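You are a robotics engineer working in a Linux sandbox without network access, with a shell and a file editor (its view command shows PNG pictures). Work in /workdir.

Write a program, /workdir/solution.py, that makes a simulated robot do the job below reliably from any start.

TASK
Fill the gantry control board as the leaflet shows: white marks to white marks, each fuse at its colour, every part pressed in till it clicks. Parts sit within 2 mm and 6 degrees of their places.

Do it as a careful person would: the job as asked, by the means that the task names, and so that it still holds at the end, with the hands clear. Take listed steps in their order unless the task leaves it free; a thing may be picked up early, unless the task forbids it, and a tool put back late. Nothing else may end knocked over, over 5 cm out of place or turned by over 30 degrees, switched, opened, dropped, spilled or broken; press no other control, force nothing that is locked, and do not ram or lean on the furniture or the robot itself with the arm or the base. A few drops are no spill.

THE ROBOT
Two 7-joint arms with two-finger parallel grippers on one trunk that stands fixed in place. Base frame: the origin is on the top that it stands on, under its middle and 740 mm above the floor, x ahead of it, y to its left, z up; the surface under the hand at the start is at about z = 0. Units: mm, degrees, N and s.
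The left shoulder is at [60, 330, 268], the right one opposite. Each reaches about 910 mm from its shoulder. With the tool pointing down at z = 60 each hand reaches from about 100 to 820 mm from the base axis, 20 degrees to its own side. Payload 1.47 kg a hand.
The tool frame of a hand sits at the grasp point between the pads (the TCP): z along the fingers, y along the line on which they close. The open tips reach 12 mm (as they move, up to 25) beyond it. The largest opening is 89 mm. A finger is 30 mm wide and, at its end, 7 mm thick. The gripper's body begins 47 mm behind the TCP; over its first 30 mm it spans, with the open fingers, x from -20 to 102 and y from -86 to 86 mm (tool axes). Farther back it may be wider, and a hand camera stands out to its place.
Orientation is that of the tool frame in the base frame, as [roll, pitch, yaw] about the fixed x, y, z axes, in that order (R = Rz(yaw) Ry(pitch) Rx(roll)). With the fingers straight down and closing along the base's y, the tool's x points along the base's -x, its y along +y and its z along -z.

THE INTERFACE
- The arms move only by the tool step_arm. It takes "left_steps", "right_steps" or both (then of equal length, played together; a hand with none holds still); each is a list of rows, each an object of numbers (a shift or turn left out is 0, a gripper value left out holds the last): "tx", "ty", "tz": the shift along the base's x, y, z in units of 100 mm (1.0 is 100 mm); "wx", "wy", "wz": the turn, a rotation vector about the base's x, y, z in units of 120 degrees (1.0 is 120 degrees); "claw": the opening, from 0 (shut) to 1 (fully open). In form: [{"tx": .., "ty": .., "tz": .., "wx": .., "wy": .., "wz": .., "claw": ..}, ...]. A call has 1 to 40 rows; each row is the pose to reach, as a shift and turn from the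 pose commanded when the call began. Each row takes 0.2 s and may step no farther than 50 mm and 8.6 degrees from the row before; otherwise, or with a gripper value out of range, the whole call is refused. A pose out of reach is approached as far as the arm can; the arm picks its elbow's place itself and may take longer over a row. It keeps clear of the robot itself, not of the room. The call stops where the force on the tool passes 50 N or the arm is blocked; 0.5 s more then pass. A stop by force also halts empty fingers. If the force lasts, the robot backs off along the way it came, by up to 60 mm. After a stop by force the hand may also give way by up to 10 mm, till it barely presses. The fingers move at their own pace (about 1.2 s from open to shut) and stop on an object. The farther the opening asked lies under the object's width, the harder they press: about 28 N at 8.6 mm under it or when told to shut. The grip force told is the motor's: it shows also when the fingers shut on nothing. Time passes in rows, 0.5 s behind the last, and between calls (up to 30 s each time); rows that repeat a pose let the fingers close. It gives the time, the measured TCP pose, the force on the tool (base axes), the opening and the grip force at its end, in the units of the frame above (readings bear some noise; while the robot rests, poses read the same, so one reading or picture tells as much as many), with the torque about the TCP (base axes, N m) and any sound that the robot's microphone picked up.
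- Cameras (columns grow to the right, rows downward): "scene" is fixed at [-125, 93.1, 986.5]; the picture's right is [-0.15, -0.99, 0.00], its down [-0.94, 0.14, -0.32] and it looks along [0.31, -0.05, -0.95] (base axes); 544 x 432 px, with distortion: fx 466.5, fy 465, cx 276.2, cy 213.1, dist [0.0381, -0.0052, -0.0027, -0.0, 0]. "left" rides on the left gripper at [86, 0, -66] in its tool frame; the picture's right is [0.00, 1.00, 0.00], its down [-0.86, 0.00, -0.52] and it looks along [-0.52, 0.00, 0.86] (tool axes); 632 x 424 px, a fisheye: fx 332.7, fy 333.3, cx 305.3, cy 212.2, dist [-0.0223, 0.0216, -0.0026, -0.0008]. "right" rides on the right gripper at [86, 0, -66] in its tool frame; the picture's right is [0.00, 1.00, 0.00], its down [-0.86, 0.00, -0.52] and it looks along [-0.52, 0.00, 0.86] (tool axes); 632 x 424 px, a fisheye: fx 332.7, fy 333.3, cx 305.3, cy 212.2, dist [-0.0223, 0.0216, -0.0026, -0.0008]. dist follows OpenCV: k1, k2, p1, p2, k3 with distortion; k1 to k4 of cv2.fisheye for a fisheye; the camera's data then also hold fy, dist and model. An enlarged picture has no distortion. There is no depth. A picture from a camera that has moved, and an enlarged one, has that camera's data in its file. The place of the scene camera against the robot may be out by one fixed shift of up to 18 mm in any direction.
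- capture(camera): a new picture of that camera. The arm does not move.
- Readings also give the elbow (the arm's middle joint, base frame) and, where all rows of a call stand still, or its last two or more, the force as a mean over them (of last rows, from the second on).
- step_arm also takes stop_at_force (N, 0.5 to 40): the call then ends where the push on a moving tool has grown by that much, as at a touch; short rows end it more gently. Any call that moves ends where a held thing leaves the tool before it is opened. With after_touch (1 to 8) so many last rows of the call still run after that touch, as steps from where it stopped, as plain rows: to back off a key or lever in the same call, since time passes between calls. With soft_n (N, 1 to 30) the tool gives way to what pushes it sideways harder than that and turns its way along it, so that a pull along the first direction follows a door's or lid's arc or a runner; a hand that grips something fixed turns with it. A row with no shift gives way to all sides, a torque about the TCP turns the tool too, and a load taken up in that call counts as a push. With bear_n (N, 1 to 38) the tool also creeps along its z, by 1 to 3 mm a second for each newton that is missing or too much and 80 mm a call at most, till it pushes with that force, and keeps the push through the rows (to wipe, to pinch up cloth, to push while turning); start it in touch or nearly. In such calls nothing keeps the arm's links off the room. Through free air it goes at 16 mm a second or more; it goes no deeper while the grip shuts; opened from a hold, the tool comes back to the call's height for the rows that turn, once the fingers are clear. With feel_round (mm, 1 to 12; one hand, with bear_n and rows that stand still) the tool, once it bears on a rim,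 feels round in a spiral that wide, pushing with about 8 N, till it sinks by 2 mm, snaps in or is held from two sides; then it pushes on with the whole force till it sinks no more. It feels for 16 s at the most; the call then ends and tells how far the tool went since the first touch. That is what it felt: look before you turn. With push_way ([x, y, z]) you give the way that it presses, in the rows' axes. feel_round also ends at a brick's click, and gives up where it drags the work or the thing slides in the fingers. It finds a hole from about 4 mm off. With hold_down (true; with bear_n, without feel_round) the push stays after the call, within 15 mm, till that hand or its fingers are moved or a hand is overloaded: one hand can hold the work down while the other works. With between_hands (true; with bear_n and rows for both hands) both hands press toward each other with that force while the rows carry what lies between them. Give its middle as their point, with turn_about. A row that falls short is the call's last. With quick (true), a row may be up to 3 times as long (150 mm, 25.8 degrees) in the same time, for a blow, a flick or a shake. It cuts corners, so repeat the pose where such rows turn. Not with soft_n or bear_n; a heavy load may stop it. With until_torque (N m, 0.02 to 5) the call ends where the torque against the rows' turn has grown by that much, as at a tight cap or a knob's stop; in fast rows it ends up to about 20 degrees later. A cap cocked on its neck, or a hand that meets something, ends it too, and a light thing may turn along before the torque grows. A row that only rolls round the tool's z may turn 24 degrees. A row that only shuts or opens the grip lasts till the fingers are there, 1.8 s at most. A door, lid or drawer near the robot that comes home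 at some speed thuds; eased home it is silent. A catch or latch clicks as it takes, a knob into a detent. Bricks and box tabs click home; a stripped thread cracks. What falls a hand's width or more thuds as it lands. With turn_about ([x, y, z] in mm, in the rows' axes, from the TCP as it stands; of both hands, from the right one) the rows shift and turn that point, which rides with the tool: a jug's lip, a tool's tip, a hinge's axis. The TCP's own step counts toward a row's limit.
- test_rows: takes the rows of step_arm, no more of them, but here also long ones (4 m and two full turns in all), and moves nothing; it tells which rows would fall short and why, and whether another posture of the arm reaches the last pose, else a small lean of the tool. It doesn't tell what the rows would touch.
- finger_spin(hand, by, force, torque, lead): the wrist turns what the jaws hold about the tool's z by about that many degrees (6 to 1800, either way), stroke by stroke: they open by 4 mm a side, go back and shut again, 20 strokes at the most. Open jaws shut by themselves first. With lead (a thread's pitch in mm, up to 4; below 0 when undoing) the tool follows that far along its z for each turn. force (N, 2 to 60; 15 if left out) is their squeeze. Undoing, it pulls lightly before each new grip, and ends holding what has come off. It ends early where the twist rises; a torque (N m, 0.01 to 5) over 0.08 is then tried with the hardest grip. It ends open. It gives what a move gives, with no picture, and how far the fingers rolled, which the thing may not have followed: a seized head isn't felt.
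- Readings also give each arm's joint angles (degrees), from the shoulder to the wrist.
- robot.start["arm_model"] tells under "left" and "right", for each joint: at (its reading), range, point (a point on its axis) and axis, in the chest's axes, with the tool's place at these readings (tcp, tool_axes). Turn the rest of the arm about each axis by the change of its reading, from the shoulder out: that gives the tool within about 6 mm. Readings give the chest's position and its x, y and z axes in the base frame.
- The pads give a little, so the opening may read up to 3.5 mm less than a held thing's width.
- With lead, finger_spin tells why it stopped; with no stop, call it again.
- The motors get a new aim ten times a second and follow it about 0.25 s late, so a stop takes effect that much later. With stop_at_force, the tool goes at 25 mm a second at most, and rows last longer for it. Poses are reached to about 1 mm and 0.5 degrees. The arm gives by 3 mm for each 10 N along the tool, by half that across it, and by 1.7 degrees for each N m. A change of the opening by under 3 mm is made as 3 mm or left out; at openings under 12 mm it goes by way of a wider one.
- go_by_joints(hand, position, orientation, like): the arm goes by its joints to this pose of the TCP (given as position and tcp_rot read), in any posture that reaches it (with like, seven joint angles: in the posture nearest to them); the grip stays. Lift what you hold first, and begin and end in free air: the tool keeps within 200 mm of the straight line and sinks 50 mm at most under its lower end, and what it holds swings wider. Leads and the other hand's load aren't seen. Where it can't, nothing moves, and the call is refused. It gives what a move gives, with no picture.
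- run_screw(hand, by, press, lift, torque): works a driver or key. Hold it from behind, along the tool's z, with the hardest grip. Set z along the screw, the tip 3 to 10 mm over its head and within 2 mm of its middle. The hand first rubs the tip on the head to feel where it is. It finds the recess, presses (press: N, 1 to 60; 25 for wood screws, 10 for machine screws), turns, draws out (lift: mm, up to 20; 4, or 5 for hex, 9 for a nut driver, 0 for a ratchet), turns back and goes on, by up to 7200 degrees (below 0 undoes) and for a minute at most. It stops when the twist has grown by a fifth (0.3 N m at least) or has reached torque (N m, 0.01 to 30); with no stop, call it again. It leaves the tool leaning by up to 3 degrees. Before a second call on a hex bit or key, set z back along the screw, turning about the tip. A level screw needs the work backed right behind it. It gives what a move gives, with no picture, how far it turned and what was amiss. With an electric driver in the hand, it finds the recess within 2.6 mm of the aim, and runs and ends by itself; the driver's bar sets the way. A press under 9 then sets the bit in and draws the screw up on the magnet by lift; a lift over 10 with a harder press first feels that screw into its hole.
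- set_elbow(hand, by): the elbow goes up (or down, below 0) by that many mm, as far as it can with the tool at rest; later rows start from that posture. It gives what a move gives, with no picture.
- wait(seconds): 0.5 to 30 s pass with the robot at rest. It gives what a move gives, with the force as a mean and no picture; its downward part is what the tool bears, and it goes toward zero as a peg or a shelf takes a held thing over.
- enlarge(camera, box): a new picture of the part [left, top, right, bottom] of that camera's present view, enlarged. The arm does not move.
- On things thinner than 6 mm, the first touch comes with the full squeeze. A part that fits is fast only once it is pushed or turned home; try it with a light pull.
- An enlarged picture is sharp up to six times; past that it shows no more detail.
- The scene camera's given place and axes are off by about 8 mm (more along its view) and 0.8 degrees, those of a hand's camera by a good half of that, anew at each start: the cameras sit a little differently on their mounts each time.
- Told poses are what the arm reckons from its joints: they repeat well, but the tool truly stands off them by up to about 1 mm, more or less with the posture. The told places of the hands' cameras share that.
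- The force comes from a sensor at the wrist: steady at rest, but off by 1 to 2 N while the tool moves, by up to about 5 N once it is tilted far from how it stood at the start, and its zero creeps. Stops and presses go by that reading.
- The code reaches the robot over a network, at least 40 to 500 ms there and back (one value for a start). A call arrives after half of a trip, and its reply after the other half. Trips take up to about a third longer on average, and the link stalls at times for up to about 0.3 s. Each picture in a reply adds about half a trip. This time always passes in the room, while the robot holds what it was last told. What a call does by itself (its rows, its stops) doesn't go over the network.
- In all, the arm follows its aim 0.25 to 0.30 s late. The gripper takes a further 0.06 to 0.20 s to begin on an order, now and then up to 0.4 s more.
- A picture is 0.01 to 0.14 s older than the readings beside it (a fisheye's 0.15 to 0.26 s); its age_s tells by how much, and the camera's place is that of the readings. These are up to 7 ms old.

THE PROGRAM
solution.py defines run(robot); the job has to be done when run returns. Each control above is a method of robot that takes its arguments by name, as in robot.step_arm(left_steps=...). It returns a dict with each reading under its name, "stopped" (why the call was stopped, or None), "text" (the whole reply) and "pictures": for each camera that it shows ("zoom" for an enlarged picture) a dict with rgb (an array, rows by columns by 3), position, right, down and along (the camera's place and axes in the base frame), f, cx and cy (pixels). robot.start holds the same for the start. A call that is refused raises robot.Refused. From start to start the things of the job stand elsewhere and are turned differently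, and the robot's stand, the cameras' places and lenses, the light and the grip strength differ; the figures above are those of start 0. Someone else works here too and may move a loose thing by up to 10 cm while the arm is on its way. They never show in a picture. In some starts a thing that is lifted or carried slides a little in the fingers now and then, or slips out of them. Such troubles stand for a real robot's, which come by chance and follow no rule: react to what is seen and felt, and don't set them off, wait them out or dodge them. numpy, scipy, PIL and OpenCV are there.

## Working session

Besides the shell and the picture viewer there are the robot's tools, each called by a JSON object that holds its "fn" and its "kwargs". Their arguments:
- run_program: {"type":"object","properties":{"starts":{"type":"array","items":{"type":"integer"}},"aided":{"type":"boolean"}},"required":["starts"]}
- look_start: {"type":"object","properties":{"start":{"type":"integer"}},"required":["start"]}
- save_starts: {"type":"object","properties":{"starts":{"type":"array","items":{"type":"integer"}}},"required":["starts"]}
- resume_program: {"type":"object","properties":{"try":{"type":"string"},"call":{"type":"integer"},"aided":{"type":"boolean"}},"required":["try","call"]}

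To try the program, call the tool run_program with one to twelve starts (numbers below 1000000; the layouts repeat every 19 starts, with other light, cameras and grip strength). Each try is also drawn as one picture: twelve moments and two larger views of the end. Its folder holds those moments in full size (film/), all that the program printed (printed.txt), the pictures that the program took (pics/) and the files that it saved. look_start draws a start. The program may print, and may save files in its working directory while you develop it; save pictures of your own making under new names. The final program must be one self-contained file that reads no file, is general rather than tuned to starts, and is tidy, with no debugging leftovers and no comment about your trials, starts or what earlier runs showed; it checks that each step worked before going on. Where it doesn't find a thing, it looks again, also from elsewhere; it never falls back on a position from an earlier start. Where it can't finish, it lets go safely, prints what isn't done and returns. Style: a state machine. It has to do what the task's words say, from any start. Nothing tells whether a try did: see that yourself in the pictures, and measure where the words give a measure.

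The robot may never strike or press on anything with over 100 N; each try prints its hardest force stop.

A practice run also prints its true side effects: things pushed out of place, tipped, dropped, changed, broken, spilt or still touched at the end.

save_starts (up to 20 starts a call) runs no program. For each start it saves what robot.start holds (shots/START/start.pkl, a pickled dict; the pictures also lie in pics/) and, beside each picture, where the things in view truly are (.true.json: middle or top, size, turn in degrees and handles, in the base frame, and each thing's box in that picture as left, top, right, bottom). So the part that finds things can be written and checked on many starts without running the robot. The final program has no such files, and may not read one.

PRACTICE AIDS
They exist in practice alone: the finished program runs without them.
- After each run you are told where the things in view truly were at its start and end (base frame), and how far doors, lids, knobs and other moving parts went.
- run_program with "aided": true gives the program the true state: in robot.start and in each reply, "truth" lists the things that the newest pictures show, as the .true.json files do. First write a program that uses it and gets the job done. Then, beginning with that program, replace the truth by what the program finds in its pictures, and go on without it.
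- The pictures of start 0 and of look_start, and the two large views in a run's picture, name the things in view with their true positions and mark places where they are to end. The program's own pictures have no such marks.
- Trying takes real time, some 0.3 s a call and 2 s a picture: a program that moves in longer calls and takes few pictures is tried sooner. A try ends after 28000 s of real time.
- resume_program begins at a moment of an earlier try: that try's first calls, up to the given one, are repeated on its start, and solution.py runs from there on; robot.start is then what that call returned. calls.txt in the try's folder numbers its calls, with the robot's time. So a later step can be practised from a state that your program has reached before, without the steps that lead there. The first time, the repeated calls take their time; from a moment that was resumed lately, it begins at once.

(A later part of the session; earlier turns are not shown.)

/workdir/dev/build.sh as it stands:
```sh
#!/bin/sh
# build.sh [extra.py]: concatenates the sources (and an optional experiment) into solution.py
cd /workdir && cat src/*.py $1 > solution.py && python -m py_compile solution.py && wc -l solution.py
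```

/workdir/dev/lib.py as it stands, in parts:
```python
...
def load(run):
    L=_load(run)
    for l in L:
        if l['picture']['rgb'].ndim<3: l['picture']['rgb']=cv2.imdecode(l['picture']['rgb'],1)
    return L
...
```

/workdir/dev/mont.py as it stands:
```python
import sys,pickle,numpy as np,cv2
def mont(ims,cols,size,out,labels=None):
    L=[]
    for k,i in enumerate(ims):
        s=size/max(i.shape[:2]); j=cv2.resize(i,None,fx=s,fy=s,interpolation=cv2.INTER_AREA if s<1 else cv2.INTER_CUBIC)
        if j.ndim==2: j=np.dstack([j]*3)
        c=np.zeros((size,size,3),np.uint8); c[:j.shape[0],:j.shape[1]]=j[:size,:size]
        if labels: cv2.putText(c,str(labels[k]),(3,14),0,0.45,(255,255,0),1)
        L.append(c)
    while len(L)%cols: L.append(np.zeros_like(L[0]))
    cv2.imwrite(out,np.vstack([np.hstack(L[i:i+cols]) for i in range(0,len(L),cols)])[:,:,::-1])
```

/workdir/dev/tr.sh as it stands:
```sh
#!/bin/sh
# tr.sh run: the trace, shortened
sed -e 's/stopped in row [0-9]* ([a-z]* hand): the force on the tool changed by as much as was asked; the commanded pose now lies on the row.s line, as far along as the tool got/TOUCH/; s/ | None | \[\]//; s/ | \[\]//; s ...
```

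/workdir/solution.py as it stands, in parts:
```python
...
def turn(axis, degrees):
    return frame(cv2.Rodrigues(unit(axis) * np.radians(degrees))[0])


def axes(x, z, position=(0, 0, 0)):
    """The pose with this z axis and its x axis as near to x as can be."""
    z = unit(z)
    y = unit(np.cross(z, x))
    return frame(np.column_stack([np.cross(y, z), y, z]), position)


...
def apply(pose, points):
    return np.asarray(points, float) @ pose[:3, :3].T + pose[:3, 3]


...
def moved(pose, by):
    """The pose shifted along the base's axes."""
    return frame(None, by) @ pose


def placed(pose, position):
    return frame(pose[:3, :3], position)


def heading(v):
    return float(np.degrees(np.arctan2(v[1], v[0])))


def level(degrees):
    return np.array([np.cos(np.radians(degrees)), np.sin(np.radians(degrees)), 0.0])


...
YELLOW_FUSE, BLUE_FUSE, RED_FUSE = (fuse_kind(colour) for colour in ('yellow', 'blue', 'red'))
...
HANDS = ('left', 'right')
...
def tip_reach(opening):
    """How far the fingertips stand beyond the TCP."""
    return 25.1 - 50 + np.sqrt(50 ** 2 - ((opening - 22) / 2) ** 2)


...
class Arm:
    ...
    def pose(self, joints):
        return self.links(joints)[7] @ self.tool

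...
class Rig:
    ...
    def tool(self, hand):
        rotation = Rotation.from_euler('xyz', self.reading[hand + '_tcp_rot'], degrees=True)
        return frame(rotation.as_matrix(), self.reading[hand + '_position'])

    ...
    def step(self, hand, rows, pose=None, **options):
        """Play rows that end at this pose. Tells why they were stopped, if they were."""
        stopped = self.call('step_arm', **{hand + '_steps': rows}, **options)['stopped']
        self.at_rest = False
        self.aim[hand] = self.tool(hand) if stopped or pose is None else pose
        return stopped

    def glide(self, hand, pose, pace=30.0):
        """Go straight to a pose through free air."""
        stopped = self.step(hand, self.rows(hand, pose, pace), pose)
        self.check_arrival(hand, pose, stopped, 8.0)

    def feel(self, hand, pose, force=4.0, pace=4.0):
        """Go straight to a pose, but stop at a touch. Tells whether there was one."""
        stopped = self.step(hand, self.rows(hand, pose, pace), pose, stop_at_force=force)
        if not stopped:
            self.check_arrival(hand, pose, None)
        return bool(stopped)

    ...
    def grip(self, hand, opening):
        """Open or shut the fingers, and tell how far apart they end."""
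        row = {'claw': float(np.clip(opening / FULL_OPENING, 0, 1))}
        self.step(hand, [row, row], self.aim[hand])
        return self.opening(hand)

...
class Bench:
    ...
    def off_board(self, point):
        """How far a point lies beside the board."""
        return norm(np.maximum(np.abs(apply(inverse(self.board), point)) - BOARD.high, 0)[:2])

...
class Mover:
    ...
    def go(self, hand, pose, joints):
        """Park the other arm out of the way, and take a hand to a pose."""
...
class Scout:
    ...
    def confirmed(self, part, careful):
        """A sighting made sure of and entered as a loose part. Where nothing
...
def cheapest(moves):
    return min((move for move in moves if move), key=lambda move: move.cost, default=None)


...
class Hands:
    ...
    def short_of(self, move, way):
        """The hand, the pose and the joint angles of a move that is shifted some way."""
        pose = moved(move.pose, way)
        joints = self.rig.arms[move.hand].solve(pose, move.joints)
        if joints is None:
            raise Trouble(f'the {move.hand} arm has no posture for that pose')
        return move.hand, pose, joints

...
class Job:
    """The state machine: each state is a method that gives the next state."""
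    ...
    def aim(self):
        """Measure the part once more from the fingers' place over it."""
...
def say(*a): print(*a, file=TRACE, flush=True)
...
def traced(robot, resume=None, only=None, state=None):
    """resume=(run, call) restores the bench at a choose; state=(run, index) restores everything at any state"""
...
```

```bash
cd /workdir; dev/tr.sh 031_start41 | grep -v "{} pos" | awk '/S193 /{f=1} f' | head -60 | cut -c1-260; echo ......; dev/tr.sh 031_start41 | grep -v "{} pos" | awk '/locate MOTOR Z/{f=1} /S131 /{f=0} f' | head -170 | cut -c1-250
```

```text
[S193 c893 t=1366 real=1704] locate 10 A
 inspect [242.45 45.51 14.71] (([243.63, 48.67, 15.62]), ([0., 1., -0.]), 0.68)
[S194 c900 t=1375 real=1715] approach 10 A
 plan [243.63 48.67 14.77] ('left', 21.4, 'hold0 w19 +6 z[0. -0.67 0.75] x[0. 0.75 0.67] tip[0. 10.12 13.18] A12')
[S195 c903 t=1385 real=1723] aim 10 A
 followed#198 red fuse worth 0.76 sup 0.85 moved [0.09 -1.09 0.02] turned [-0.01 -0.06 0.02]
[S196 c905 t=1386 real=1726] pick 10 A
 #908 left {'saf': 4.0} pos [243.7, 39.8, 41.3] F [-0.1, 0.6, -0.6] w 24.8 g 0.0
[S197 c911 t=1393 real=1732] route 10 A
 held#199 red fuse worth 0.75 sup 0.91 moved [0.08 0.18 0.08] turned [0.02 -0.1 -0.02]
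[S198 c913 t=1394 real=1735] lay_down 10 A
 #916 left {'saf': 4.0} pos [290.0, 224.1, 33.4] F [-0.4, 0.8, 1.5] w 18.8 g 28.6 | TOUCH
[S199 c919 t=1407 real=1749] locate 10 A
 inspect [289.69 238.45 9.45] (([289.29, 243.78, 2.89]), ([0., 1., 0.]), 0.71)
[S200 c926 t=1414 real=1757] approach 10 A
 plan [289.29 243.78 2.73] ('right', 7.1, 'hold0 w19 +13 z[0. -1. -0.] x[0. 0. -1.] tip[0. -2.15 -11.] A18')
[S201 c931 t=1427 real=1768] aim 10 A
 followed#202 red fuse worth 0.81 sup 0.88 moved [1.98 -1.05 -0.05] turned [0.01 -0.31 -0.08]
[S202 c933 t=1428 real=1769] pick 10 A
 #936 right {'saf': 4.0} pos [291.0, 256.8, 24.4] F [0.4, -0.4, 1.4] w 32.1 g 0.0
[S203 c939 t=1436 real=1776] route 10 A
 held#203 red fuse worth 0.58 sup 0.70 moved [-0.39 0.36 -0.39] turned [-0.11 0.21 0.11]
 meeting hold0 w19 +13 z[-0. -1. 0.] x[-0. -0. -1.] tip[-0.4 -3.38 -11.79] A16 -> hold1 w5.4 +11 z[0. 0. -1.] x[-1. 0. 0.] tip[0. 0. 6.4] A122 [('right', ([290.35, -165.5 , 90.18]), ([0. , 0.71, -0.71])), ('left', ([290., -120., 105.]), ([0. , -0.71, -0.71]))]
[S204 c941 t=1437 real=1779] pass_over 10 A
 followed#204 red fuse worth 0.42 sup 0.99 moved [0.47 1.42 -1.24] turned [0.14 0.03 0.44]
 #951 left {'saf': 4.0} pos [290.4, -118.0, 104.6] F [0.4, 1.2, -0.1] w 16.0 g 0.0
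[S205 c954 t=1456 real=1801] route 10 A
 held#205 red fuse worth 0.31 sup 0.78 moved [-0.24 -0.14 -0.32] turned [0.01 -0.03 -0.]
[S206 c956 t=1458 real=1803] insert 10 A
 TROUBLE the left hand was stopped (left hand): the held thing left the tool; the commanded pose is now the measured one
[S207 c958 t=1464 real=1809] recover 10 A
[S208 c962 t=1468 real=1812] search 10 A
[S209 c965 t=1471 real=1816] locate 10 A
 inspect [301.01 52.4 14.63] (([301.98, 51.21, 15.33]), ([-0., 1., 0.]), 0.61)
[S210 c971 t=1477 real=1824] approach 10 A
 plan [301.98 51.21 14.72] None
[S211 c971 t=1477 real=1824] make_room 10 A
 TROUBLE the fingers have no room round the red fuse
[S212 c971 t=1477 real=1824] recover 10 A
[S213 c971 t=1477 real=1824] locate 10 A
 inspect [301.98 51.21 14.72] (([301.52, 51.1 , 15.41]), ([0., 1., 0.]), 0.57)
[S214 c977 t=1484 real=1832] approach 10 A
 plan [301.52 51.1 14.71] None
[S215 c977 t=1484 real=1833] make_room 10 A
 TROUBLE the fingers have no room round the red fuse
[S216 c977 t=1484 real=1833] recover 10 A
[S217 c977 t=1484 real=1833] locate 10 A
 inspect [301.52 51.1 14.71] (([302.2 , 51.33, 14.8]), ([-0., 1., 0.]), 0.6)
[S218 c983 t=1492 real=1841] approach 10 A
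 plan [302.2 51.33 14.71] None
[S219 c983 t=1492 real=1842] make_room 10 A
 TROUBLE the fingers have no room round the red fuse
[S220 c983 t=1492 real=1842] recover 10 A
[S221 c983 t=1492 real=1842] locate 10 A
 inspect [302.2 51.33 14.71] (([301.78, 51.35, 15.72]), ([0., 1., -0.]), 0.56)
[S222 c989 t=1498 real=1850] approach 10 A
 plan [301.78 51.35 14.72] None
[S223 c989 t=1498 real=1850] make_room 10 A
 TROUBLE the fingers have no room round the red fuse
[S224 c989 t=1498 real=1850] recover 10 A
......
[S71 c309 t=449 real=648] locate MOTOR Z
 inspect [347.66 73.96 28.43] (([352.58, 76.21, 33.74]), ([0.07, -0.03, 1.]), 0.44)
[S72 c315 t=456 real=663] approach MOTOR Z
 plan [352.58 76.21 34.45] ('left', 0.8, 'hold0 w13 +13 z[0. 0.03 -1.] x[0. 1. 0.03] tip[0. -0.04 9.03] A147')
[S73 c317 t=461 real=667] aim MOTOR Z
 followed#65 terminal block worth 0.45 sup 0.57 moved [-2.1 5.82 -0.09] turned [0.25 0.01 1.78]
[S74 c319 t=462 real=669] approach MOTOR Z
 plan [350.48 82.03 34.36] ('left', 0.7, 'hold1 w22 +13 z[-0.07 0. -1.] x[-1. 0. 0.07] tip[-0.02 0. 7.68] A105')
[S75 c321 t=470 real=674] aim MOTOR Z
 followed#66 terminal block worth 0.39 sup 0.58 moved [-4.04 -4.96 -0.04] turned [-0.23 0.37 -3.21]
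[S76 c323 t=471 real=677] approach MOTOR Z
 plan [346.44 77.08 34.39] ('left', 0.5, 'hold0 w13 +13 z[0. 0.03 -1.] x[0. 1. 0.03] tip[0. 0. 7.89] A176')
[S77 c325 t=479 real=682] aim MOTOR Z
 followed#67 terminal block worth 0.43 sup 0.54 moved [3.97 5.2 -0.14] turned [0.28 -0.04 2.83]
[S78 c327 t=480 real=685] approach MOTOR Z
 plan [350.41 82.28 34.28] ('left', 0.7, 'hold1 w22 +13 z[-0.06 0. -1.] x[-1. 0. 0.06] tip[-0.02 0. 7.64] A105')
[S79 c329 t=488 real=691] aim MOTOR Z
 followed#68 terminal block worth 0.39 sup 0.58 moved [-4.18 -5.17 -0.06] turned [-0.16 0.17 -2.93]
[S80 c331 t=489 real=693] approach MOTOR Z
 plan [346.24 77.11 34.35] ('left', 0.5, 'hold0 w13 +13 z[0. 0.03 -1.] x[0. 1. 0.03] tip[0. 0. 7.86] A176')
[S81 c333 t=497 real=699] aim MOTOR Z
 followed#69 terminal block worth 0.43 sup 0.54 moved [4.21 5.43 -0.14] turned [0.28 -0.02 2.74]
[S82 c335 t=498 real=701] approach MOTOR Z
 plan [350.45 82.54 34.26] ('left', 0.7, 'hold1 w22 +13 z[-0.06 0. -1.] x[-1. 0. 0.06] tip[-0.01 0. 7.91] A104')
[S83 c337 t=506 real=706] aim MOTOR Z
 followed#70 terminal block worth 0.41 sup 0.59 moved [-4.1 -5.19 -0.06] turned [-0.13 0.19 -2.74]
[S84 c339 t=508 real=708] approach MOTOR Z
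 plan [346.35 77.35 34.32] ('left', 0.5, 'hold0 w13 +13 z[0. 0.03 -1.] x[0. 1. 0.03] tip[0. 0. 7.84] A176')
[S85 c341 t=516 real=713] aim MOTOR Z
 followed#71 terminal block worth 0.44 sup 0.55 moved [4.3 5.2 -0.15] turned [0.25 0.01 2.49]
[S86 c343 t=517 real=715] approach MOTOR Z
 plan [350.66 82.55 34.22] ('left', 0.7, 'hold1 w22 +13 z[-0.06 0. -1.] x[1. 0. -0.06] tip[-0.01 0. 7.89] A104')
[S87 c345 t=522 real=719] aim MOTOR Z
 followed#72 terminal block worth 0.40 sup 0.53 moved [5.84 -3.89 -0.05] turned [0.12 0.1 -0.02]
[S88 c347 t=523 real=721] approach MOTOR Z
 plan [356.49 78.66 34.3] ('left', 0.8, 'hold0 w13 +13 z[0. 0.02 -1.] x[0. 1. 0.02] tip[0. -0.03 9.2] A147')
[S89 c349 t=527 real=724] aim MOTOR Z
 followed#73 terminal block worth 0.44 sup 0.58 moved [-5.76 4.04 -0.14] turned [0.13 -0.1 0.33]
[S90 c351 t=528 real=727] approach MOTOR Z
 plan [350.73 82.7 34.19] ('left', 0.7, 'hold1 w22 +13 z[-0.06 0. -1.] x[-1. 0. 0.06] tip[-0.01 0. 7.89] A104')
[S91 c353 t=536 real=732] aim MOTOR Z
 followed#74 terminal block worth 0.40 sup 0.59 moved [-4.4 -5.49 -0.05] turned [-0.1 0.36 -2.25]
[S92 c355 t=538 real=734] approach MOTOR Z
 plan [346.33 77.21 34.27] ('left', 0.5, 'hold0 w13 +13 z[0. 0.02 -1.] x[0. 1. 0.02] tip[0. -0. 8.05] A176')
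[S93 c357 t=546 real=740] aim MOTOR Z
 followed#75 terminal block worth 0.46 sup 0.56 moved [4.03 5.18 -0.16] turned [0.23 -0.05 1.78]
[S94 c359 t=547 real=742] approach MOTOR Z
 plan [350.37 82.39 34.13] ('left', 0.8, 'hold0 w13 +13 z[0. 0.02 -1.] x[0. 1. 0.02] tip[0. -0.02 8.87] A147')
[S95 c361 t=549 real=744] aim MOTOR Z
 followed#76 terminal block worth 0.47 sup 0.59 moved [0.15 0.1 -0.05] turned [0.14 0.08 0.82]
[S96 c363 t=550 real=746] pick MOTOR Z
 #366 left {'saf': 4.0} pos [349.1, 83.0, 64.1] F [0.3, 0.5, 0.2] w 26.0 g 0.0
 TROUBLE the left fingers shut to 0 mm and not on the terminal block
[S97 c368 t=556 real=750] recover MOTOR Z
[S98 c368 t=556 real=750] locate MOTOR Z
 inspect [350.52 82.49 34.22] None
[S99 c378 t=569 real=774] locate MOTOR Z
 inspect [359.97 146. 19.] None
[S100 c384 t=576 real=788] locate MOTOR Z
 inspect [313.99 49.08 19.] None
[S101 c390 t=585 real=800] locate MOTOR Z
 inspect [321.58 88.35 19.] None
[S102 c396 t=593 real=811] locate MOTOR Z
[S103 c396 t=593 real=811] survey MOTOR Z
[S104 c433 t=637 real=875] locate MOTOR Z
 inspect [392.95 -22.41 6.54] (([391.7 , -20.96, 8.3]), ([0.98, -0.18, 0.06]), 0.57)
[S105 c439 t=657 real=895] approach MOTOR Z
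 plan [391.7 -20.96 8.55] ('right', 7.1, 'hold1 w22 +13 z[-1. 0. -0.06] x[-0.06 0. 1.] tip[2.27 0. -9.4] A25')
[S106 c442 t=670 real=916] aim MOTOR Z
 followed#100 terminal block worth 0.71 sup 0.83 moved [-0.5 0.1 0.03] turned [-0.04 0.31 0.15]
[S107 c444 t=671 real=918] pick MOTOR Z
 #447 right {'saf': 4.0} pos [399.4, -32.6, 34.6] F [0.6, 0.3, 0.1] w 34.9 g 0.1
[S108 c450 t=678 real=925] route MOTOR Z
 held#101 terminal block worth 0.59 sup 0.82 moved [-0.02 -0.16 -0.06] turned [0.22 -0.02 -0.07]
 meeting hold1 w22 +13 z[-1. 0. -0.06] x[-0.06 0. 1.] tip[2.12 0.14 -9.46] A27 -> hold0 w13 +11 z[0. 0. -1.] x[0. 1. 0.] tip[0. 0. 9.5] A147 [('right', ([290.05, -169.23, 94.21]), ([0. , 0.67, -0.75])), ('left', ([290., -120., 105.]), ([0. , -0.71, -
[S109 c452 t=679 real=927] pass_over MOTOR Z
 followed#102 terminal block worth 0.51 sup 0.88 moved [1.31 2.59 0.1] turned [-0.29 -1.05 0.81]
 TROUBLE the terminal block has slid in the right hand
[S110 c459 t=690 real=938] recover MOTOR Z
[S111 c460 t=691 real=939] route MOTOR Z
 held#103 terminal block worth 0.68 sup 0.82 moved [0.04 -0.15 -0.02] turned [0.2 0.03 -0.09]
 meeting hold1 w22 +13 z[-1. 0. -0.06] x[-0.06 0. 1.] tip[2.11 0.12 -9.5] A27 -> hold0 w13 +11 z[0. 0. -1.] x[0. 1. 0.] tip[0. 0. 9.22] A147 [('right', ([290.04, -49.05, 94.38]), ([0. , 0.67, -0.75])), ('left', ([290., 0., 105.]), ([0. , -0.71, -0.71
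[S112 c462 t=692 real=942] pass_over MOTOR Z
 followed#104 terminal block worth 0.50 sup 0.87 moved [1.25 2.59 0.37] turned [0.1 -1.23 1.03]
 TROUBLE the terminal block has slid in the right hand
[S113 c470 t=705 real=957] recover MOTOR Z
[S114 c471 t=706 real=957] lay_down MOTOR Z
 #475 right {'saf': 4.0} pos [340.0, -160.0, 33.6] F [0.1, -0.4, 1.2] w 22.0 g 28.3 | TOUCH
[S115 c478 t=719 real=970] locate MOTOR Z
 inspect [326.5 -160.05 7.13] (([327.24, -159.73, 6.85]), ([1., 0., 0.]), 0.65)
[S116 c484 t=726 real=980] approach MOTOR Z
 plan [327.24 -159.73 6.52] ('right', 4.8, 'hold1 w22 +13 z[-1. 0. -0.] x[0. 0. -1.] tip[-4.45 0. -9.51] A56')
[S117 c487 t=736 real=989] aim MOTOR Z
 followed#107 terminal block worth 0.50 sup 0.85 moved [-1.31 -0.12 0.] turned [0.07 -0.17 -0.02]
[S118 c489 t=737 real=991] pick MOTOR Z
 #492 right {'saf': 4.0} pos [339.8, -159.8, 27.2] F [0.3, 0.0, -0.5] w 34.9 g 0.0
[S119 c495 t=744 real=998] route MOTOR Z
 held#108 terminal block worth 0.40 sup 0.83 moved [-0.19 0.11 -0.29] turned [-0.05 0.64 0.05]
 meeting hold1 w22 +13 z[-1. 0. 0.01] x[-0.01 0. -1.] tip[-4.49 0.13 -9.73] A56 -> hold0 w13 +11 z[0. 0. -1.] x[0. 1. 0.] tip[0. 0. 8.09] A176 [('right', ([290.11, -164.95, 89.2]), ([0. , 0.71, -0.7])), ('left', ([290., -120., 105.]), ([0. , -0.71, -
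[S120 c497 t=745 real=1001] pass_over MOTOR Z
 followed#109 terminal block worth 0.53 sup 0.90 moved [0.08 1.33 -0.73] turned [-0.16 -0.15 0.64]
 #507 left {'saf': 4.0} pos [290.6, -118.6, 104.5] F [0.9, 0.6, 0.0] w 22.8 g 0.0
[S121 c510 t=764 real=1021] route MOTOR Z
 held#110 terminal block worth 0.47 sup 0.79 moved [0.17 -0.14 0.17] turned [0.13 -0.16 -0.17]
[S122 c512 t=765 real=1024] insert MOTOR Z
 TROUBLE the left hand was stopped (left hand): the held thing left the tool; the commanded pose is now the measured one
[S123 c514 t=771 real=1030] recover MOTOR Z
[S124 c518 t=775 real=1032] search MOTOR Z
[S125 c522 t=781 real=1042] locate MOTOR Z
 inspect [367.88 -7.74 18.48] None
[S126 c529 t=793 real=1056] locate MOTOR Z
 inspect [298. -23.32 19.] None
[S127 c537 t=802 real=1067] locate MOTOR Z
 inspect [353.87 24.14 29.] None
[S128 c546 t=819 real=1082] locate MOTOR Z
 inspect [227.5 -70.11 19.] None
[S129 c554 t=832 real=1098] locate MOTOR Z
[S130 c554 t=832 real=1098] survey MOTOR Z
[S132 c600 t=912 real=1193] locate MOTOR Z
 inspect [229.68 102.97 19.] None
[S133 c606 t=919 real=1203] locate MOTOR Z
 inspect [359.09 -64.82 19.] None
[S134 c613 t=929 real=1214] locate MOTOR Z
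 inspect [226.02 49.94 19.] None
[S135 c620 t=941 real=1226] locate MOTOR Z
[S136 c620 t=941 real=1226] survey MOTOR Z
[S137 c657 t=988 real=1286] locate MOTOR Z
 inspect [305.75 144.9 18.48] None
[S138 c664 t=1011 real=1305] locate MOTOR Z
 inspect [216.72 -372.93 7.] None
[S139 c671 t=1023 real=1315] locate MOTOR Z
 inspect [227.8 151.98 19.] None
[S140 c678 t=1033 real=1324] locate MOTOR Z
 inspect [225.55 -19.74 19.] None
[S141 c685 t=1045 real=1335] locate MOTOR Z
[S142 c685 t=1045 real=1335] survey MOTOR Z
[S143 c685 t=1045 real=1335] give_up MOTOR Z
[S144 c685 t=1045 real=1335] choose MOTOR Z
[S145 c685 t=1045 real=1335] locate 2200 uF
 inspect [406.97 -267.25 9.06] (([404.97, -267.22, 9.26]), ([1. , -0.02, 0.]), 0.5)
[S146 c691 t=1053 real=1344] approach 2200 uF
 plan [404.97 -267.22 9.03] ('right', 4.7, 'hold1 w18 +13 z[-1. 0.02 -0.] x[0. -0. -1.] tip[-6.99 0.12 -2.02] A78')
[S147 c694 t=1073 real=1366] aim 2200 uF
 followed#161 capacitor worth 0.50 sup 0.82 moved [0.05 -0.21 0.22] turned [0.13 0.12 -0.14]
[S148 c696 t=1074 real=1368] pick 2200 uF
 #699 right {'saf': 4.0} pos [419.3, -267.9, 27.3] F [0.6, 0.3, 0.4] w 30.8 g 0.1
[S149 c702 t=1081 real=1374] route 2200 uF
 held#162 capacitor worth 0.38 sup 0.84 moved [-0.31 0.09 -0.51] turned [0.01 -0.06 0.2]
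 meeting hold1 w18 +13 z[-1. 0.02 -0.] x[0. 0. -1.] tip[-7.63 0.27 -1.98] A78 -> hold1 w18 +11 z[0. 0. -1.] x[-0. -1. 0.] tip[0. 0. 15.87] A93 [('right', ([289.84, -162.61, 87.03]), ([0.02, 0.7 , -0.71])), ('left', ([290., -120., 105.]), ([0. , -0.71
[S150 c704 t=1082 real=1377] pass_over 2200 uF
 followed#163 capacitor worth 0.26 sup 0.60 moved [1.62 4.63 0.51] turned [2.02 -2.49 0.17]
 TROUBLE the capacitor has slid in the right hand
[S151 c712 t=1095 real=1390] recover 2200 uF
[S152 c713 t=1096 real=1390] route 2200 uF
 held#164 capacitor worth 0.31 sup 0.81 moved [-0.52 0.17 1.11] turned [2.04 1.24 -0.51]
 meeting hold1 w18 +13 z[-1. -0.02 0.02] x[-0.02 -0.01 -1.] tip[-6.85 -0.08 -2.35] A78 -> hold1 w18 +11 z[0. 0. -1.] x[-0. -1. 0.] tip[0. 0. 15.41] A93 [('right', ([290.39, -43.48, 87.26]), ([-0.02, 0.72, -0.69])), ('left', ([290., 0., 105.]), ([0. ,
[S153 c715 t=1097 real=1394] pass_over 2200 uF
 followed#165 capacitor worth 0.40 sup 0.90 moved [0.02 0.77 -1.06] turned [-1.07 -1.46 1.17]
 #726 left {'saf': 4.0} pos [290.0, 1.1, 103.5] F [0.3, 0.4, 0.0] w 28.8 g 0.0
[S154 c729 t=1119 real=1418] route 2200 uF
 held#166 capacitor worth 0.55 sup 0.92 moved [-0.5 0.07 0.31] turned [0.19 0.45 -1.05]
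[S155 c731 t=1120 real=1420] insert 2200 uF
 held#167 capacitor worth 0.62 sup 0.91 moved [-0.36 0.07 0.4] turned [0.06 0.07 0.05]
 goal [326.58 -14.72 62.79] from here [-1.41 -0.75 -16.3 -0.1 -0.01 -0.17] hold1 w18 +11 z[-0. 0.01 -1.] x[-0.04 -1. -0.01] tip[0.05 -0.66 16.4] A93
 held#168 capacitor worth 0.60 sup 0.90 moved [-0.13 0.03 0.19] turned [0.06 0.05 0.08]
 goal [326.7 -14.7 62.86] from here [-0.82 0.24 -11.03 -0.12 0.05 -0.09] hold1 w18 +11 z[-0. 0.01 -1.] x[-0.03 -1. -0.01] tip[0.01 -0.79 16.59] A93
 #741 left {'bear_n': 28, 'push_way': [-0.0, -0.0, -1.0], 'feel_round': 3} pos [326.8, -13.4, 58.8] F [-0.5, 0.5, 0.7] w 17.6 g 28.1 | stopped in row 3 (left hand): it sank and bears again, or is held from two sides; the commanded pose is now the mea
[S156 c741 t=1145 real=1451] release 2200 uF
[S157 c744 t=1148 real=1454] verify 2200 uF
 height#169 0.260847681077216
```

```bash
cd /workdir; cat dev/show.py dev/lib.py dev/t_lean.py dev/t_stock.py; cd dev; python3 - <<'E'
import pickle
L=pickle.load(open('/workdir/runs/031_start41/log.pkl','rb'))
for i in list(range(56,66))+list(range(108,122)): print(i,L[i]['tag'],L[i]['n'],L[i]['hand'],L[i]['camera'][:3,3].round())
E
```

```text
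from lib import *
def view_of(l): return View(l['picture'],l.get('camera',told_camera(l['picture'])),[(finger_shape(l['reading'][l['hand']+'_gripper_width']),tool_of(l))])
if __name__=='__main__':
    L=load(sys.argv[1]); I=eval(sys.argv[2]); I=[I] if isinstance(I,int) else list(I); ims=[]
    for i in I:
        l=L[i]; v=view_of(l); im=(255*(v.rgb/255.)**.7).astype('u1')
        for n,p0,p1,w in l.get('fits',[])[-1:] if len(sys.argv)<5 else []: im=draw(v,kind_of(n).shape,p1,im)
        ims.append(im)
    size=int(sys.argv[3]) if len(sys.argv)>3 else 400
    mont(ims,min(len(ims),1600//size),size,'/workdir/viz/a.png',[f'{i} {L[i]["tag"][0]} {L[i]["hand"]}' for i in I])
import glob,sys,pickle,os
sys.path.insert(0,'/workdir/dev')
for _f in sorted(glob.glob('/workdir/src/*.py')): exec(compile(open(_f).read(),_f,'exec'))
from mont import mont
np.set_printoptions(suppress=True,precision=2,linewidth=170)
def draw(view,shape,pose,im=None,col=(255,255,0),gam=.7):
    if im is None: im=(255*(view.rgb/255.)**gam).astype('u1')
    i,p,w=shape.edges_from(apply(inverse(pose),view.eye)); P=apply(pose,p); s=view.shows(P)
    for u in view.project(P[s]): cv2.circle(im,tuple(np.round(u*16).astype(int).tolist()),int(16*1.3),col,-1,cv2.LINE_AA,4)
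    return im
import json,time
def truth(s):
    th={}
    for c in ['scene','left','right']:
        for t in json.load(open(f'/workdir/shots/{s%19}/pics/000_{c}.true.json'))['things']: th[(t['name'],tuple(t['centre']))]=t
    return list(th.values())
def kind_of(name):
    return next((k for k in KINDS if k.name in name),None)
def true_parts(s): return [(kind_of(t['name']),t) for t in truth(s) if kind_of(t['name'])]
def load(run):
    L=_load(run)
    for l in L:
        if l['picture']['rgb'].ndim<3: l['picture']['rgb']=cv2.imdecode(l['picture']['rgb'],1)
    return L
def _load(run):
    return pickle.load(open(glob.glob(f'/workdir/runs/{run}*/log.pkl')[0] if not os.path.isdir(f'/workdir/runs/{run}') else f'/workdir/runs/{run}/log.pkl','rb'))
def tool_of(l,h=None):
    h=h or l['hand']; r=l['reading']; return frame(Rotation.from_euler('xyz',r[h+'_tcp_rot'],degrees=True).as_matrix(),r[h+'_position'])
SURVEYS={13:'010_start13',12:'010_start12',**{s:f'013_start{s}' for s in (2,6,8,11,15,18)}}
"""replay measure on the inspect views of a run: t_lean.py RUN first_index kind"""
from show import *
src=open('/workdir/dev/spy.py').read(); exec(src[src.index('def freeze('):src.index('SNAPS = {}')])
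def bench_at(run,n):
    S=pickle.load(open(glob.glob(f'/workdir/runs/{run}*')[0]+'/states.pkl','rb')); s=[s for s in S if s['n']<n][-1]; st=thaw(s['state'],{}); return Bench(**st['bench']),st
if __name__=='__main__':
    run=sys.argv[1]; L=load(run); i=int(sys.argv[2]); b,st=bench_at(run,L[i]['n']); V=[view_of(L[i]),view_of(L[i+1])]; kind=st['job']['socket'].kind
    m=max([p for p in b.loose if p.kind is kind] or [p for p in b.doubtful if p.kind is kind],key=lambda p:p.worth).middle
    r=measure(V,kind,m,b); print(r.middle,r.pose[2,:3],r.worth,r.support)
    body=np.array([0,0,6.45]); out=[r]
    for ax in (X,):
        f=r.pose@frame(None,body)@turn(ax,180)@frame(None,-body); q=judged(V,kind,fit_edges(V,kind.shape,f,spring(2,6))); print(q.middle,q.pose[2,:3],q.worth,q.support); out.append(q)
    ims=[(255*(v.rgb/255.)**.7).astype('u1') for v in V]
    mont(ims+[draw(v,kind.shape,p.pose,im.copy()) for p in out for v,im in zip(V,ims)],3,520,'/workdir/viz/a.png')
"""replays take_stock on the first tour of logged runs"""
from show import *
RUNS=['010_start12','010_start13']+[f'013_start{s}' for s in (2,6,8,11,15,18)]+['019_start4','024_start0','027_start1']+[os.path.basename(r) for r in sorted(glob.glob('/workdir/runs/0*')) if int(os.path.basename(r)[:3])>=28]
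class Stub: pass
def setup(run):
    if not os.path.exists(f'/workdir/runs/{run}/bench.pkl'):
        from t_kin import true_bench
        L=load(run); bd,lf,ho,_=true_bench(int(run.split('start')[1])); corr={h:np.eye(4) for h in HANDS}
        V=[(l['hand'],View(l['picture'],told_camera(l['picture']),[(finger_shape(88.7),tool_of(l))])) for l in L if abs(tool_of(l)[2,3]-175)<2]
        try: bd,corr=calibrate(V,bd)
        except Exception as e: print('no calibration',run,e)
        pickle.dump(dict(board=bd,leaflet=lf,holder=ho,corr=corr),open(f'/workdir/runs/{run}/bench.pkl','wb'))
    b=pickle.load(open(f'/workdir/runs/{run}/bench.pkl','rb')); L=load(run)
    if not L or (isinstance(L[0]['tag'][0],str) and L[0]['tag'][0]!='survey'): return
    m=Stub(); m.rig=None; m.bench=Bench(board=b['board'],leaflet=b['leaflet'],holder=b['holder']); views=[]
    for l in L[:12]:
        if tool_of(l)[2,3]<230: continue
        v=View(l['picture'],told_camera(l['picture'])@b['corr'][l['hand']],[(finger_shape(88.7),tool_of(l)),(CARD,b['leaflet']@CARD_IN_LEAFLET)]); views.append(v)
    return Scout(m),views
def one(run):
    r=setup(run)
    if not r: return
    sc,views=r; t=time.time(); sc.take_stock(views); s=int(run.split('start')[1]); T=true_parts(s); b=sc.bench
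    near=lambda p,k,c:p.kind is k and norm((p.middle-c)[:2])<18
    print(f'== {run} views {len(views)} cpu {time.time()-t:.0f} least', ' '.join(f'{p.kind.name[:6]} {p.worth:.2f}' for p in sorted(b.loose,key=lambda p:p.worth)[:3]))
    for k,t in T:
        if not any(near(p,k,t['centre']) for p in b.loose):
            D=sorted([p for p in b.doubtful if p.kind is k],key=lambda p:-p.worth)
            print('   missing',k.name,t['centre'],t['tilt'],'doubtful:',[(near(p,k,t['centre']),round(float(p.worth),2),p.middle[:2].round().tolist()) for p in D[:4]])
    for p in b.loose:
        if not any(near(p,k,t['centre']) for k,t in T): print('   false',p.kind.name,p.middle,round(p.worth,2))
    print('   doubtful',[(p.kind.name[:6],round(float(p.worth),2)) for p in sorted(b.doubtful,key=lambda p:-p.worth)[:4]]); sys.stdout.flush()
if __name__=='__main__':
    for run in eval('RUNS'+(sys.argv[1] if len(sys.argv)>1 else '')): one(run)
56 ('aim', 'MOTOR Y') 271 right [367. -19. 109.]
57 ('route', 'MOTOR Y') 279 right [366. -20. 149.]
58 ('pass_over', 'MOTOR Y') 286 left [203. -51. 176.]
59 ('route', 'MOTOR Y') 294 left [204. -70. 160.]
60 ('insert', 'MOTOR Y') 299 left [349. 166. 146.]
61 ('insert', 'MOTOR Y') 302 left [348. 165. 140.]
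62 ('verify', 'MOTOR Y') 309 left [349. 165. 163.]
63 ('locate', 'MOTOR Z') 312 left [383.  74. 246.]
64 ('locate', 'MOTOR Z') 315 left [347. 182. 222.]
65 ('aim', 'MOTOR Z') 319 left [340. 163. 163.]
108 ('route', 'MOTOR Z') 497 right [ 421. -161.  146.]
109 ('pass_over', 'MOTOR Z') 504 left [377. -49. 174.]
110 ('route', 'MOTOR Z') 512 left [378. -65. 154.]
111 ('search', 'MOTOR Z') 522 right [336.   1. 451.]
112 ('locate', 'MOTOR Z') 525 right [407.  -9. 217.]
113 ('locate', 'MOTOR Z') 529 right [374.  93. 195.]
114 ('locate', 'MOTOR Z') 533 right [319.   6. 218.]
115 ('locate', 'MOTOR Z') 537 right [ 315. -127.  192.]
116 ('locate', 'MOTOR Z') 543 left [390.  27. 247.]
117 ('locate', 'MOTOR Z') 546 left [360. -83. 221.]
118 ('locate', 'MOTOR Z') 550 right [267. -71. 218.]
119 ('locate', 'MOTOR Z') 554 right [162.   5. 195.]
120 ('survey', 'MOTOR Z') 559 left [-31. 428. 405.]
121 ('survey', 'MOTOR Z') 562 left [263. 422. 429.]
```

```bash
cd /workdir/dev; python3 show.py 031_start41 '[111,116,63,64]' 800 nofit
```

```text
(no output)
```

View /workdir/viz/a.png

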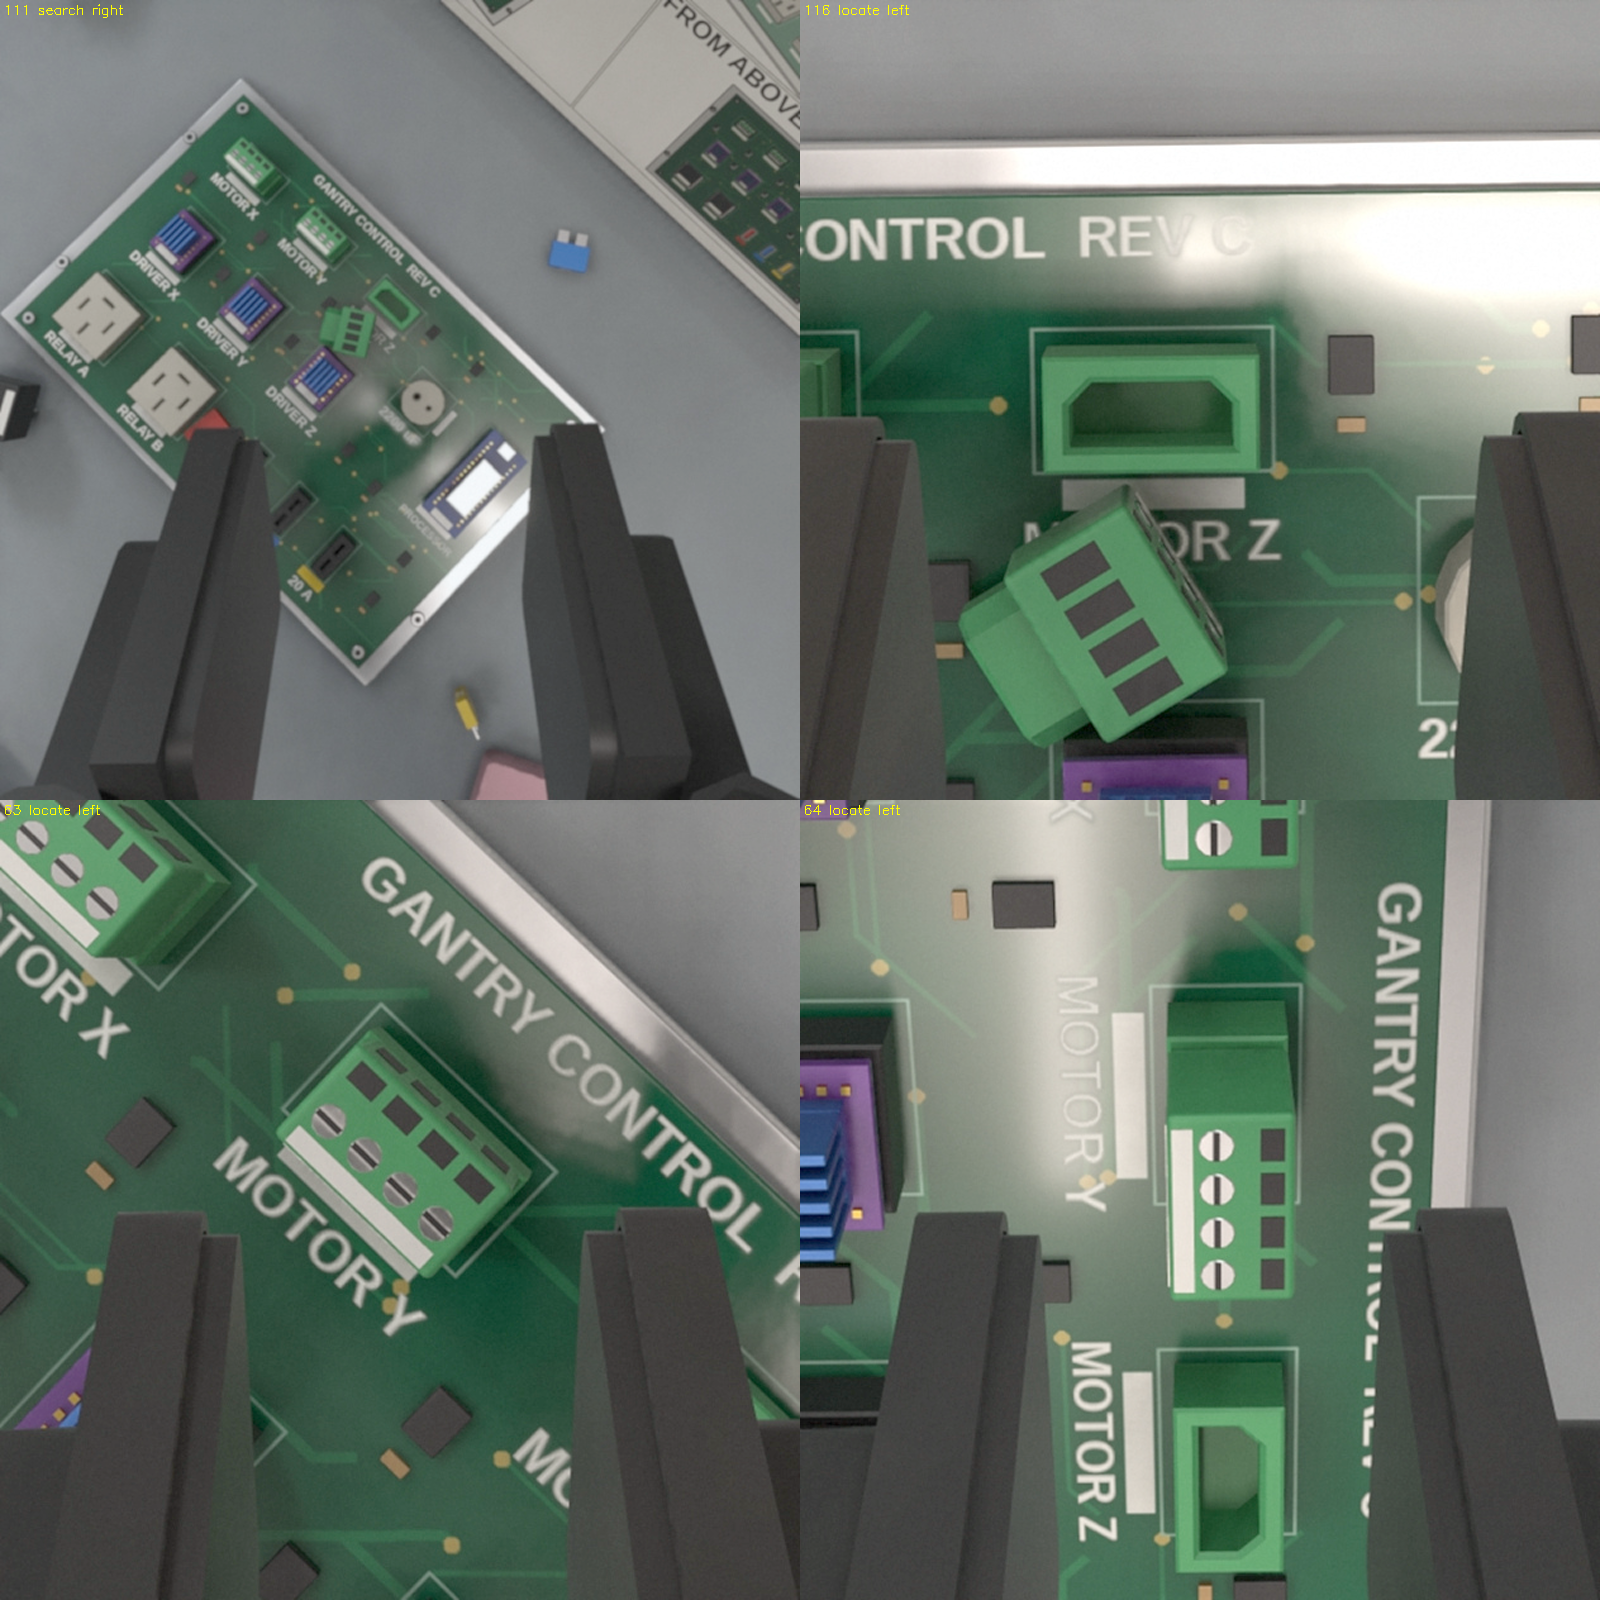

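```bash
cd /workdir; cp -r src /tmp/src_031; cp solution.py /tmp/solution_031.py; dev/tr.sh 031_start41 | head -12 | cut -c1-200; cat dev/x.sh; python3 - <<'E'
import pickle,numpy as np
np.set_printoptions(suppress=True,precision=1)
S=pickle.load(open('/workdir/runs/031_start41/snaps.pkl','rb')); k=min(S); print(k); d=S[k]
print(d['board'])
for n,p,w in d['loose']: print(n,p[:3,3],p[2,:3],w)
E
```

```text
[S0 c0 t=0 real=0] begin None
[S1 c2 t=2 real=2] survey None
[S2 c73 t=91 real=231] choose None
[S3 c73 t=91 real=231] locate PROCESSOR
[S4 c73 t=91 real=231] approach PROCESSOR
 plan [29.06 139.21 9.54] ('right', 5.2, 'hold1 w12 +13 z[0.21 0. -0.98] x[0.98 0. 0.21] tip[-13.03 0. 7.38] A60')
 #74 right {} pos [365.8, -441.5, 317.7] F [-0.1, -0.1, 0.1] w 24.8 g 0.0
[S5 c79 t=133 real=263] aim PROCESSOR
 followed#22 processor worth 0.66 sup 0.82 moved [-0.36 -1.15 0.1] turned [-0.08 0.08 0.12]
[S6 c81 t=134 real=265] pick PROCESSOR
 #84 right {'saf': 4.0} pos [36.6, 154.0, 37.6] F [0.3, 0.2, 0.0] w 24.8 g 0.1
 #85 right {} pos [36.6, 154.0, 37.9] F [0.4, 0.3, 0.4] w 12.5 g 27.6
#!/bin/sh
cd /workdir; cat dev/spy.py dev/$1.py > /tmp/x.py; dev/build.sh /tmp/x.py
73
[[  1.   -0.    0.  294.9]
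 [  0.    1.    0.   40.5]
 [  0.    0.    1.    0. ]
 [  0.    0.    0.    1. ]]
relay [367.9 277.1  10. ] [ 0. -0.  1.] 0.779435728449218
relay [181.8 130.2  10. ] [0. 0. 1.] 0.7214420838804515
capacitor [ 419.5 -267.2    9.1] [ 1.  -0.1  0. ] 0.6541356397455286
driver [124.1 222.3   6. ] [-0.  0.  1.] 0.57122282951839
processor [ 29.1 139.2   6. ] [0. 0. 1.] 0.5552117505160495
blue fuse [437.3 -11.9   2.6] [ 0.  1. -0.] 0.5412576701746752
driver [441.  290.3   6. ] [-0. -0.  1.] 0.5305487249889779
driver [183.   57.3   6. ] [-0.  0.  1.] 0.5099726802028023
terminal block [ 382.  -160.6    8. ] [0. 0. 1.] 0.5024281736910413
yellow fuse [ 236.3 -135.4    9.5] [ 1. -0.  0.] 0.4732735917207546
terminal block [391.   22.9   8. ] [0. 0. 1.] 0.4358298853079603
terminal block [ 372.4 -108.     6.5] [-1.  0. -0.] 0.3970470477206938
red fuse [242.7  44.8  14.7] [0. 1. 0.] 0.3654905687876601
```

```bash
cd /workdir; cat > dev/x_drag.py <<'E'
def experiment(job):
    rig, b, sc, H = job.rig, job.bench, job.scout, job.hands
    part = next(p for p in b.loose if p.kind is RED_FUSE)
    for way, spin, force in (((30, 0, 0), 0, 3), ((0, -25, 0), 0, 2), ((-10, 20, 0), 30, 4), ((-75, 5, 0), 0, 3)):
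        part = sc.confirmed(part, True)
        say('part', part.middle, heading(part.pose[:3, 0]))
        body = apply(part.pose, part.kind.holds[0].middle)
        top = np.r_[body[:2], apply(part.pose, part.kind.shape.hull)[:, 2].max()]
        yaw = heading(np.array(way)) if not spin else 0
        move = cheapest(job.planner.move(hand, axes(level(yaw + a), -Z, top + tip_reach(0) * Z)) for hand in HANDS for a in (0, 180))
        rig.grip(move.hand, 0)
        job.mover.go(*H.short_of(move, 25 * Z))
        rig.step(move.hand, rig.rows(move.hand, moved(move.pose, 3 * Z), 6), moved(move.pose, 3 * Z))
        say('touch', rig.feel(move.hand, moved(move.pose, -3 * Z), 1.5, 1.0), rig.tool(move.hand)[:3, 3], 'expected', move.pose[:3, 3])
        goal = placed(turn(Z, spin) @ rig.aim[move.hand], rig.aim[move.hand][:3, 3] + way)
        rows = [{'tz': 0.0}] * 3 + rig.rows(move.hand, goal, 3.0)
        rig.step(move.hand, rows, bear_n=force, push_way=(-Z).tolist())
        say('after', rig.tool(move.hand)[:3, 3], 'goal', goal[:3, 3])
        rig.glide(move.hand, moved(rig.aim[move.hand], 40 * Z), 10)
        rig.grip(move.hand, 60)
        part.pose = moved(part.pose, way)
        if b.off_board(part.middle) > 0: part.pose = moved(part.pose, -12 * Z)
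    part = sc.confirmed(part, True)
    say('part', part.middle, heading(part.pose[:3, 0]))
def run(robot):
    Job.locate = lambda self: experiment(self)
    traced(robot, resume=('031_start41', 73))
E
dev/x.sh x_drag; tail -3 solution.py
```

```text
2596 solution.py
def run(robot):
    Job.locate = lambda self: experiment(self)
    traced(robot, resume=('031_start41', 73))
```

{"fn": "resume_program", "kwargs": {"try": "031_start41", "call": 73}}

```text
start 41: the program ran to its end; ended at 128 s after 24 calls; force stops 0; side effects: none; picture: runs/032_start41/film.png
truly, at the start (base frame, mm): purple stepper driver middle [442.0, 289.0, 12.0], turned -100.0 degrees; green terminal block middle [391.0, 22.0, 12.0], turned -139.0 degrees; purple stepper driver middle [124.0, 221.0, 12.0], turned 46.0 degrees; green terminal block middle [372.0, -113.0, 7.0], turned -177.0 degrees; purple stepper driver middle [183.0, 56.0, 12.0], turned -152.0 degrees; green terminal block middle [382.0, -160.0, 12.0], turned 168.0 degrees; red fuse middle [244.0, 48.0, 15.0], turned 84.0 degrees; blue fuse middle [434.0, -15.0, 3.0], turned -148.0 degrees; yellow fuse middle [237.0, -132.0, 10.0], turned 159.0 degrees; black relay middle [370.0, 276.0, 18.0], turned -155.0 degrees; black relay middle [184.0, 131.0, 18.0], turned 30.0 degrees; blue processor module middle [28.0, 139.0, 10.0], turned 153.0 degrees; brown capacitor middle [406.0, -267.0, 9.0], turned -91.0 degrees; control board leaflet middle [579.0, 35.0, 133.0], turned -90.0 degrees; dark output flange middle [302.0, 550.0, 26.0], turned -80.0 degrees; pink parts holder middle [215.0, -232.0, 8.0], turned -64.0 degrees
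truly, at the end (base frame, mm): purple stepper driver middle [442.0, 289.0, 12.0], turned -100.0 degrees; green terminal block middle [391.0, 22.0, 12.0], turned -139.0 degrees; purple stepper driver middle [124.0, 221.0, 12.0], turned 46.0 degrees; green terminal block middle [372.0, -113.0, 7.0], turned -177.0 degrees; purple stepper driver middle [183.0, 56.0, 12.0], turned -152.0 degrees; green terminal block middle [382.0, -160.0, 12.0], turned 168.0 degrees; red fuse middle [256.0, 48.0, 15.0], turned 82.0 degrees; blue fuse middle [434.0, -15.0, 3.0], turned -148.0 degrees; yellow fuse middle [237.0, -132.0, 10.0], turned 159.0 degrees; black relay middle [370.0, 276.0, 18.0], turned -155.0 degrees; black relay middle [184.0, 131.0, 18.0], turned 30.0 degrees; blue processor module middle [28.0, 139.0, 10.0], turned 153.0 degrees; brown capacitor middle [406.0, -267.0, 9.0], turned -91.0 degrees; yellow puzzle piece middle [225.0, -795.0, 16.0], turned -170.0 degrees; control board leaflet middle [579.0, 35.0, 133.0], turned -90.0 degrees; pink parts holder middle [215.0, -232.0, 8.0], turned -64.0 degrees
Traceback (most recent call last):
  File "solution.py", line 2564, in traced
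    try: job.run()
         ~~~~~~~^^
  File "solution.py", line 2253, in run
    state = state()
  File "solution.py", line 2552, in w
    try: return f()
                ~^^
  File "solution.py", line 2595, in <lambda>
    Job.locate = lambda self: experiment(self)
                              ~~~~~~~~~~^^^^^^
  File "solution.py", line 2575, in experiment
    say('part', part.middle, heading(part.pose[:3, 0]))
                ^^^^^^^^^^^
AttributeError: 'NoneType' object has no attribute 'middle'

time 127.8 real 42 seated 0
```

```bash
cd /workdir; cat runs/032_start41/trace.txt | cut -c1-250; cd dev; python3 show.py 032_start41 'range(5)' 520 nofit
```

```text
[S0 c73 t=91 real=0] choose None
[S1 c73 t=91 real=0] locate PROCESSOR
    inspect [242.96  47.78  14.7 ] (array([243.6 ,  47.64,  14.27]), array([-0.,  1.,  0.]), 0.59)
part [243.6   47.64  14.71] 173.81415872150865
      #80 step_arm left {} pos [244.9, 78.1, 124.5] F [-0.4, 0.1, -0.3] w 0.0 g 23.2 | None | []
      #83 step_arm left {'stop_at_force': 1.5} pos [244.6, 50.8, 41.6] F [-0.1, 0.5, 0.6] w 0.0 g 22.6 | stopped in row 5 (left hand): the force on the tool changed by as much as was asked; the commanded pose now lies on the row's line, as far along 
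touch True [244.6  50.8  41.6] expected [243.98  51.15  41.3 ]
      #84 step_arm left {'bear_n': 3, 'push_way': [-0.0, -0.0, -1.0]} pos [274.7, 51.9, 41.6] F [-0.2, 0.0, 1.0] w 0.0 g 22.0 | None | []
after [274.7  51.9  41.6] goal [274.6  50.8  41.6]
      #86 step_arm left {} pos [274.3, 51.6, 81.2] F [0.0, 0.2, -0.3] w 59.6 g 0.0 | None | []
    inspect [273.6   47.64  14.71] None
  BUG Traceback (most recent call last):
  File "solution.py", line 2552, in w
    try: return f()
                ~^^
  File "solution.py", line 2595, in <lambda>
    Job.locate = lambda self: experiment(self)
                              ~~~~~~~~~~^^^^^^
  File "solution.py", line 2575, in experiment
    say('part', part.middle, heading(part.pose[:3, 0]))
                ^^^^^^^^^^^
AttributeError: 'NoneType' object has no attribute 'middle'
```

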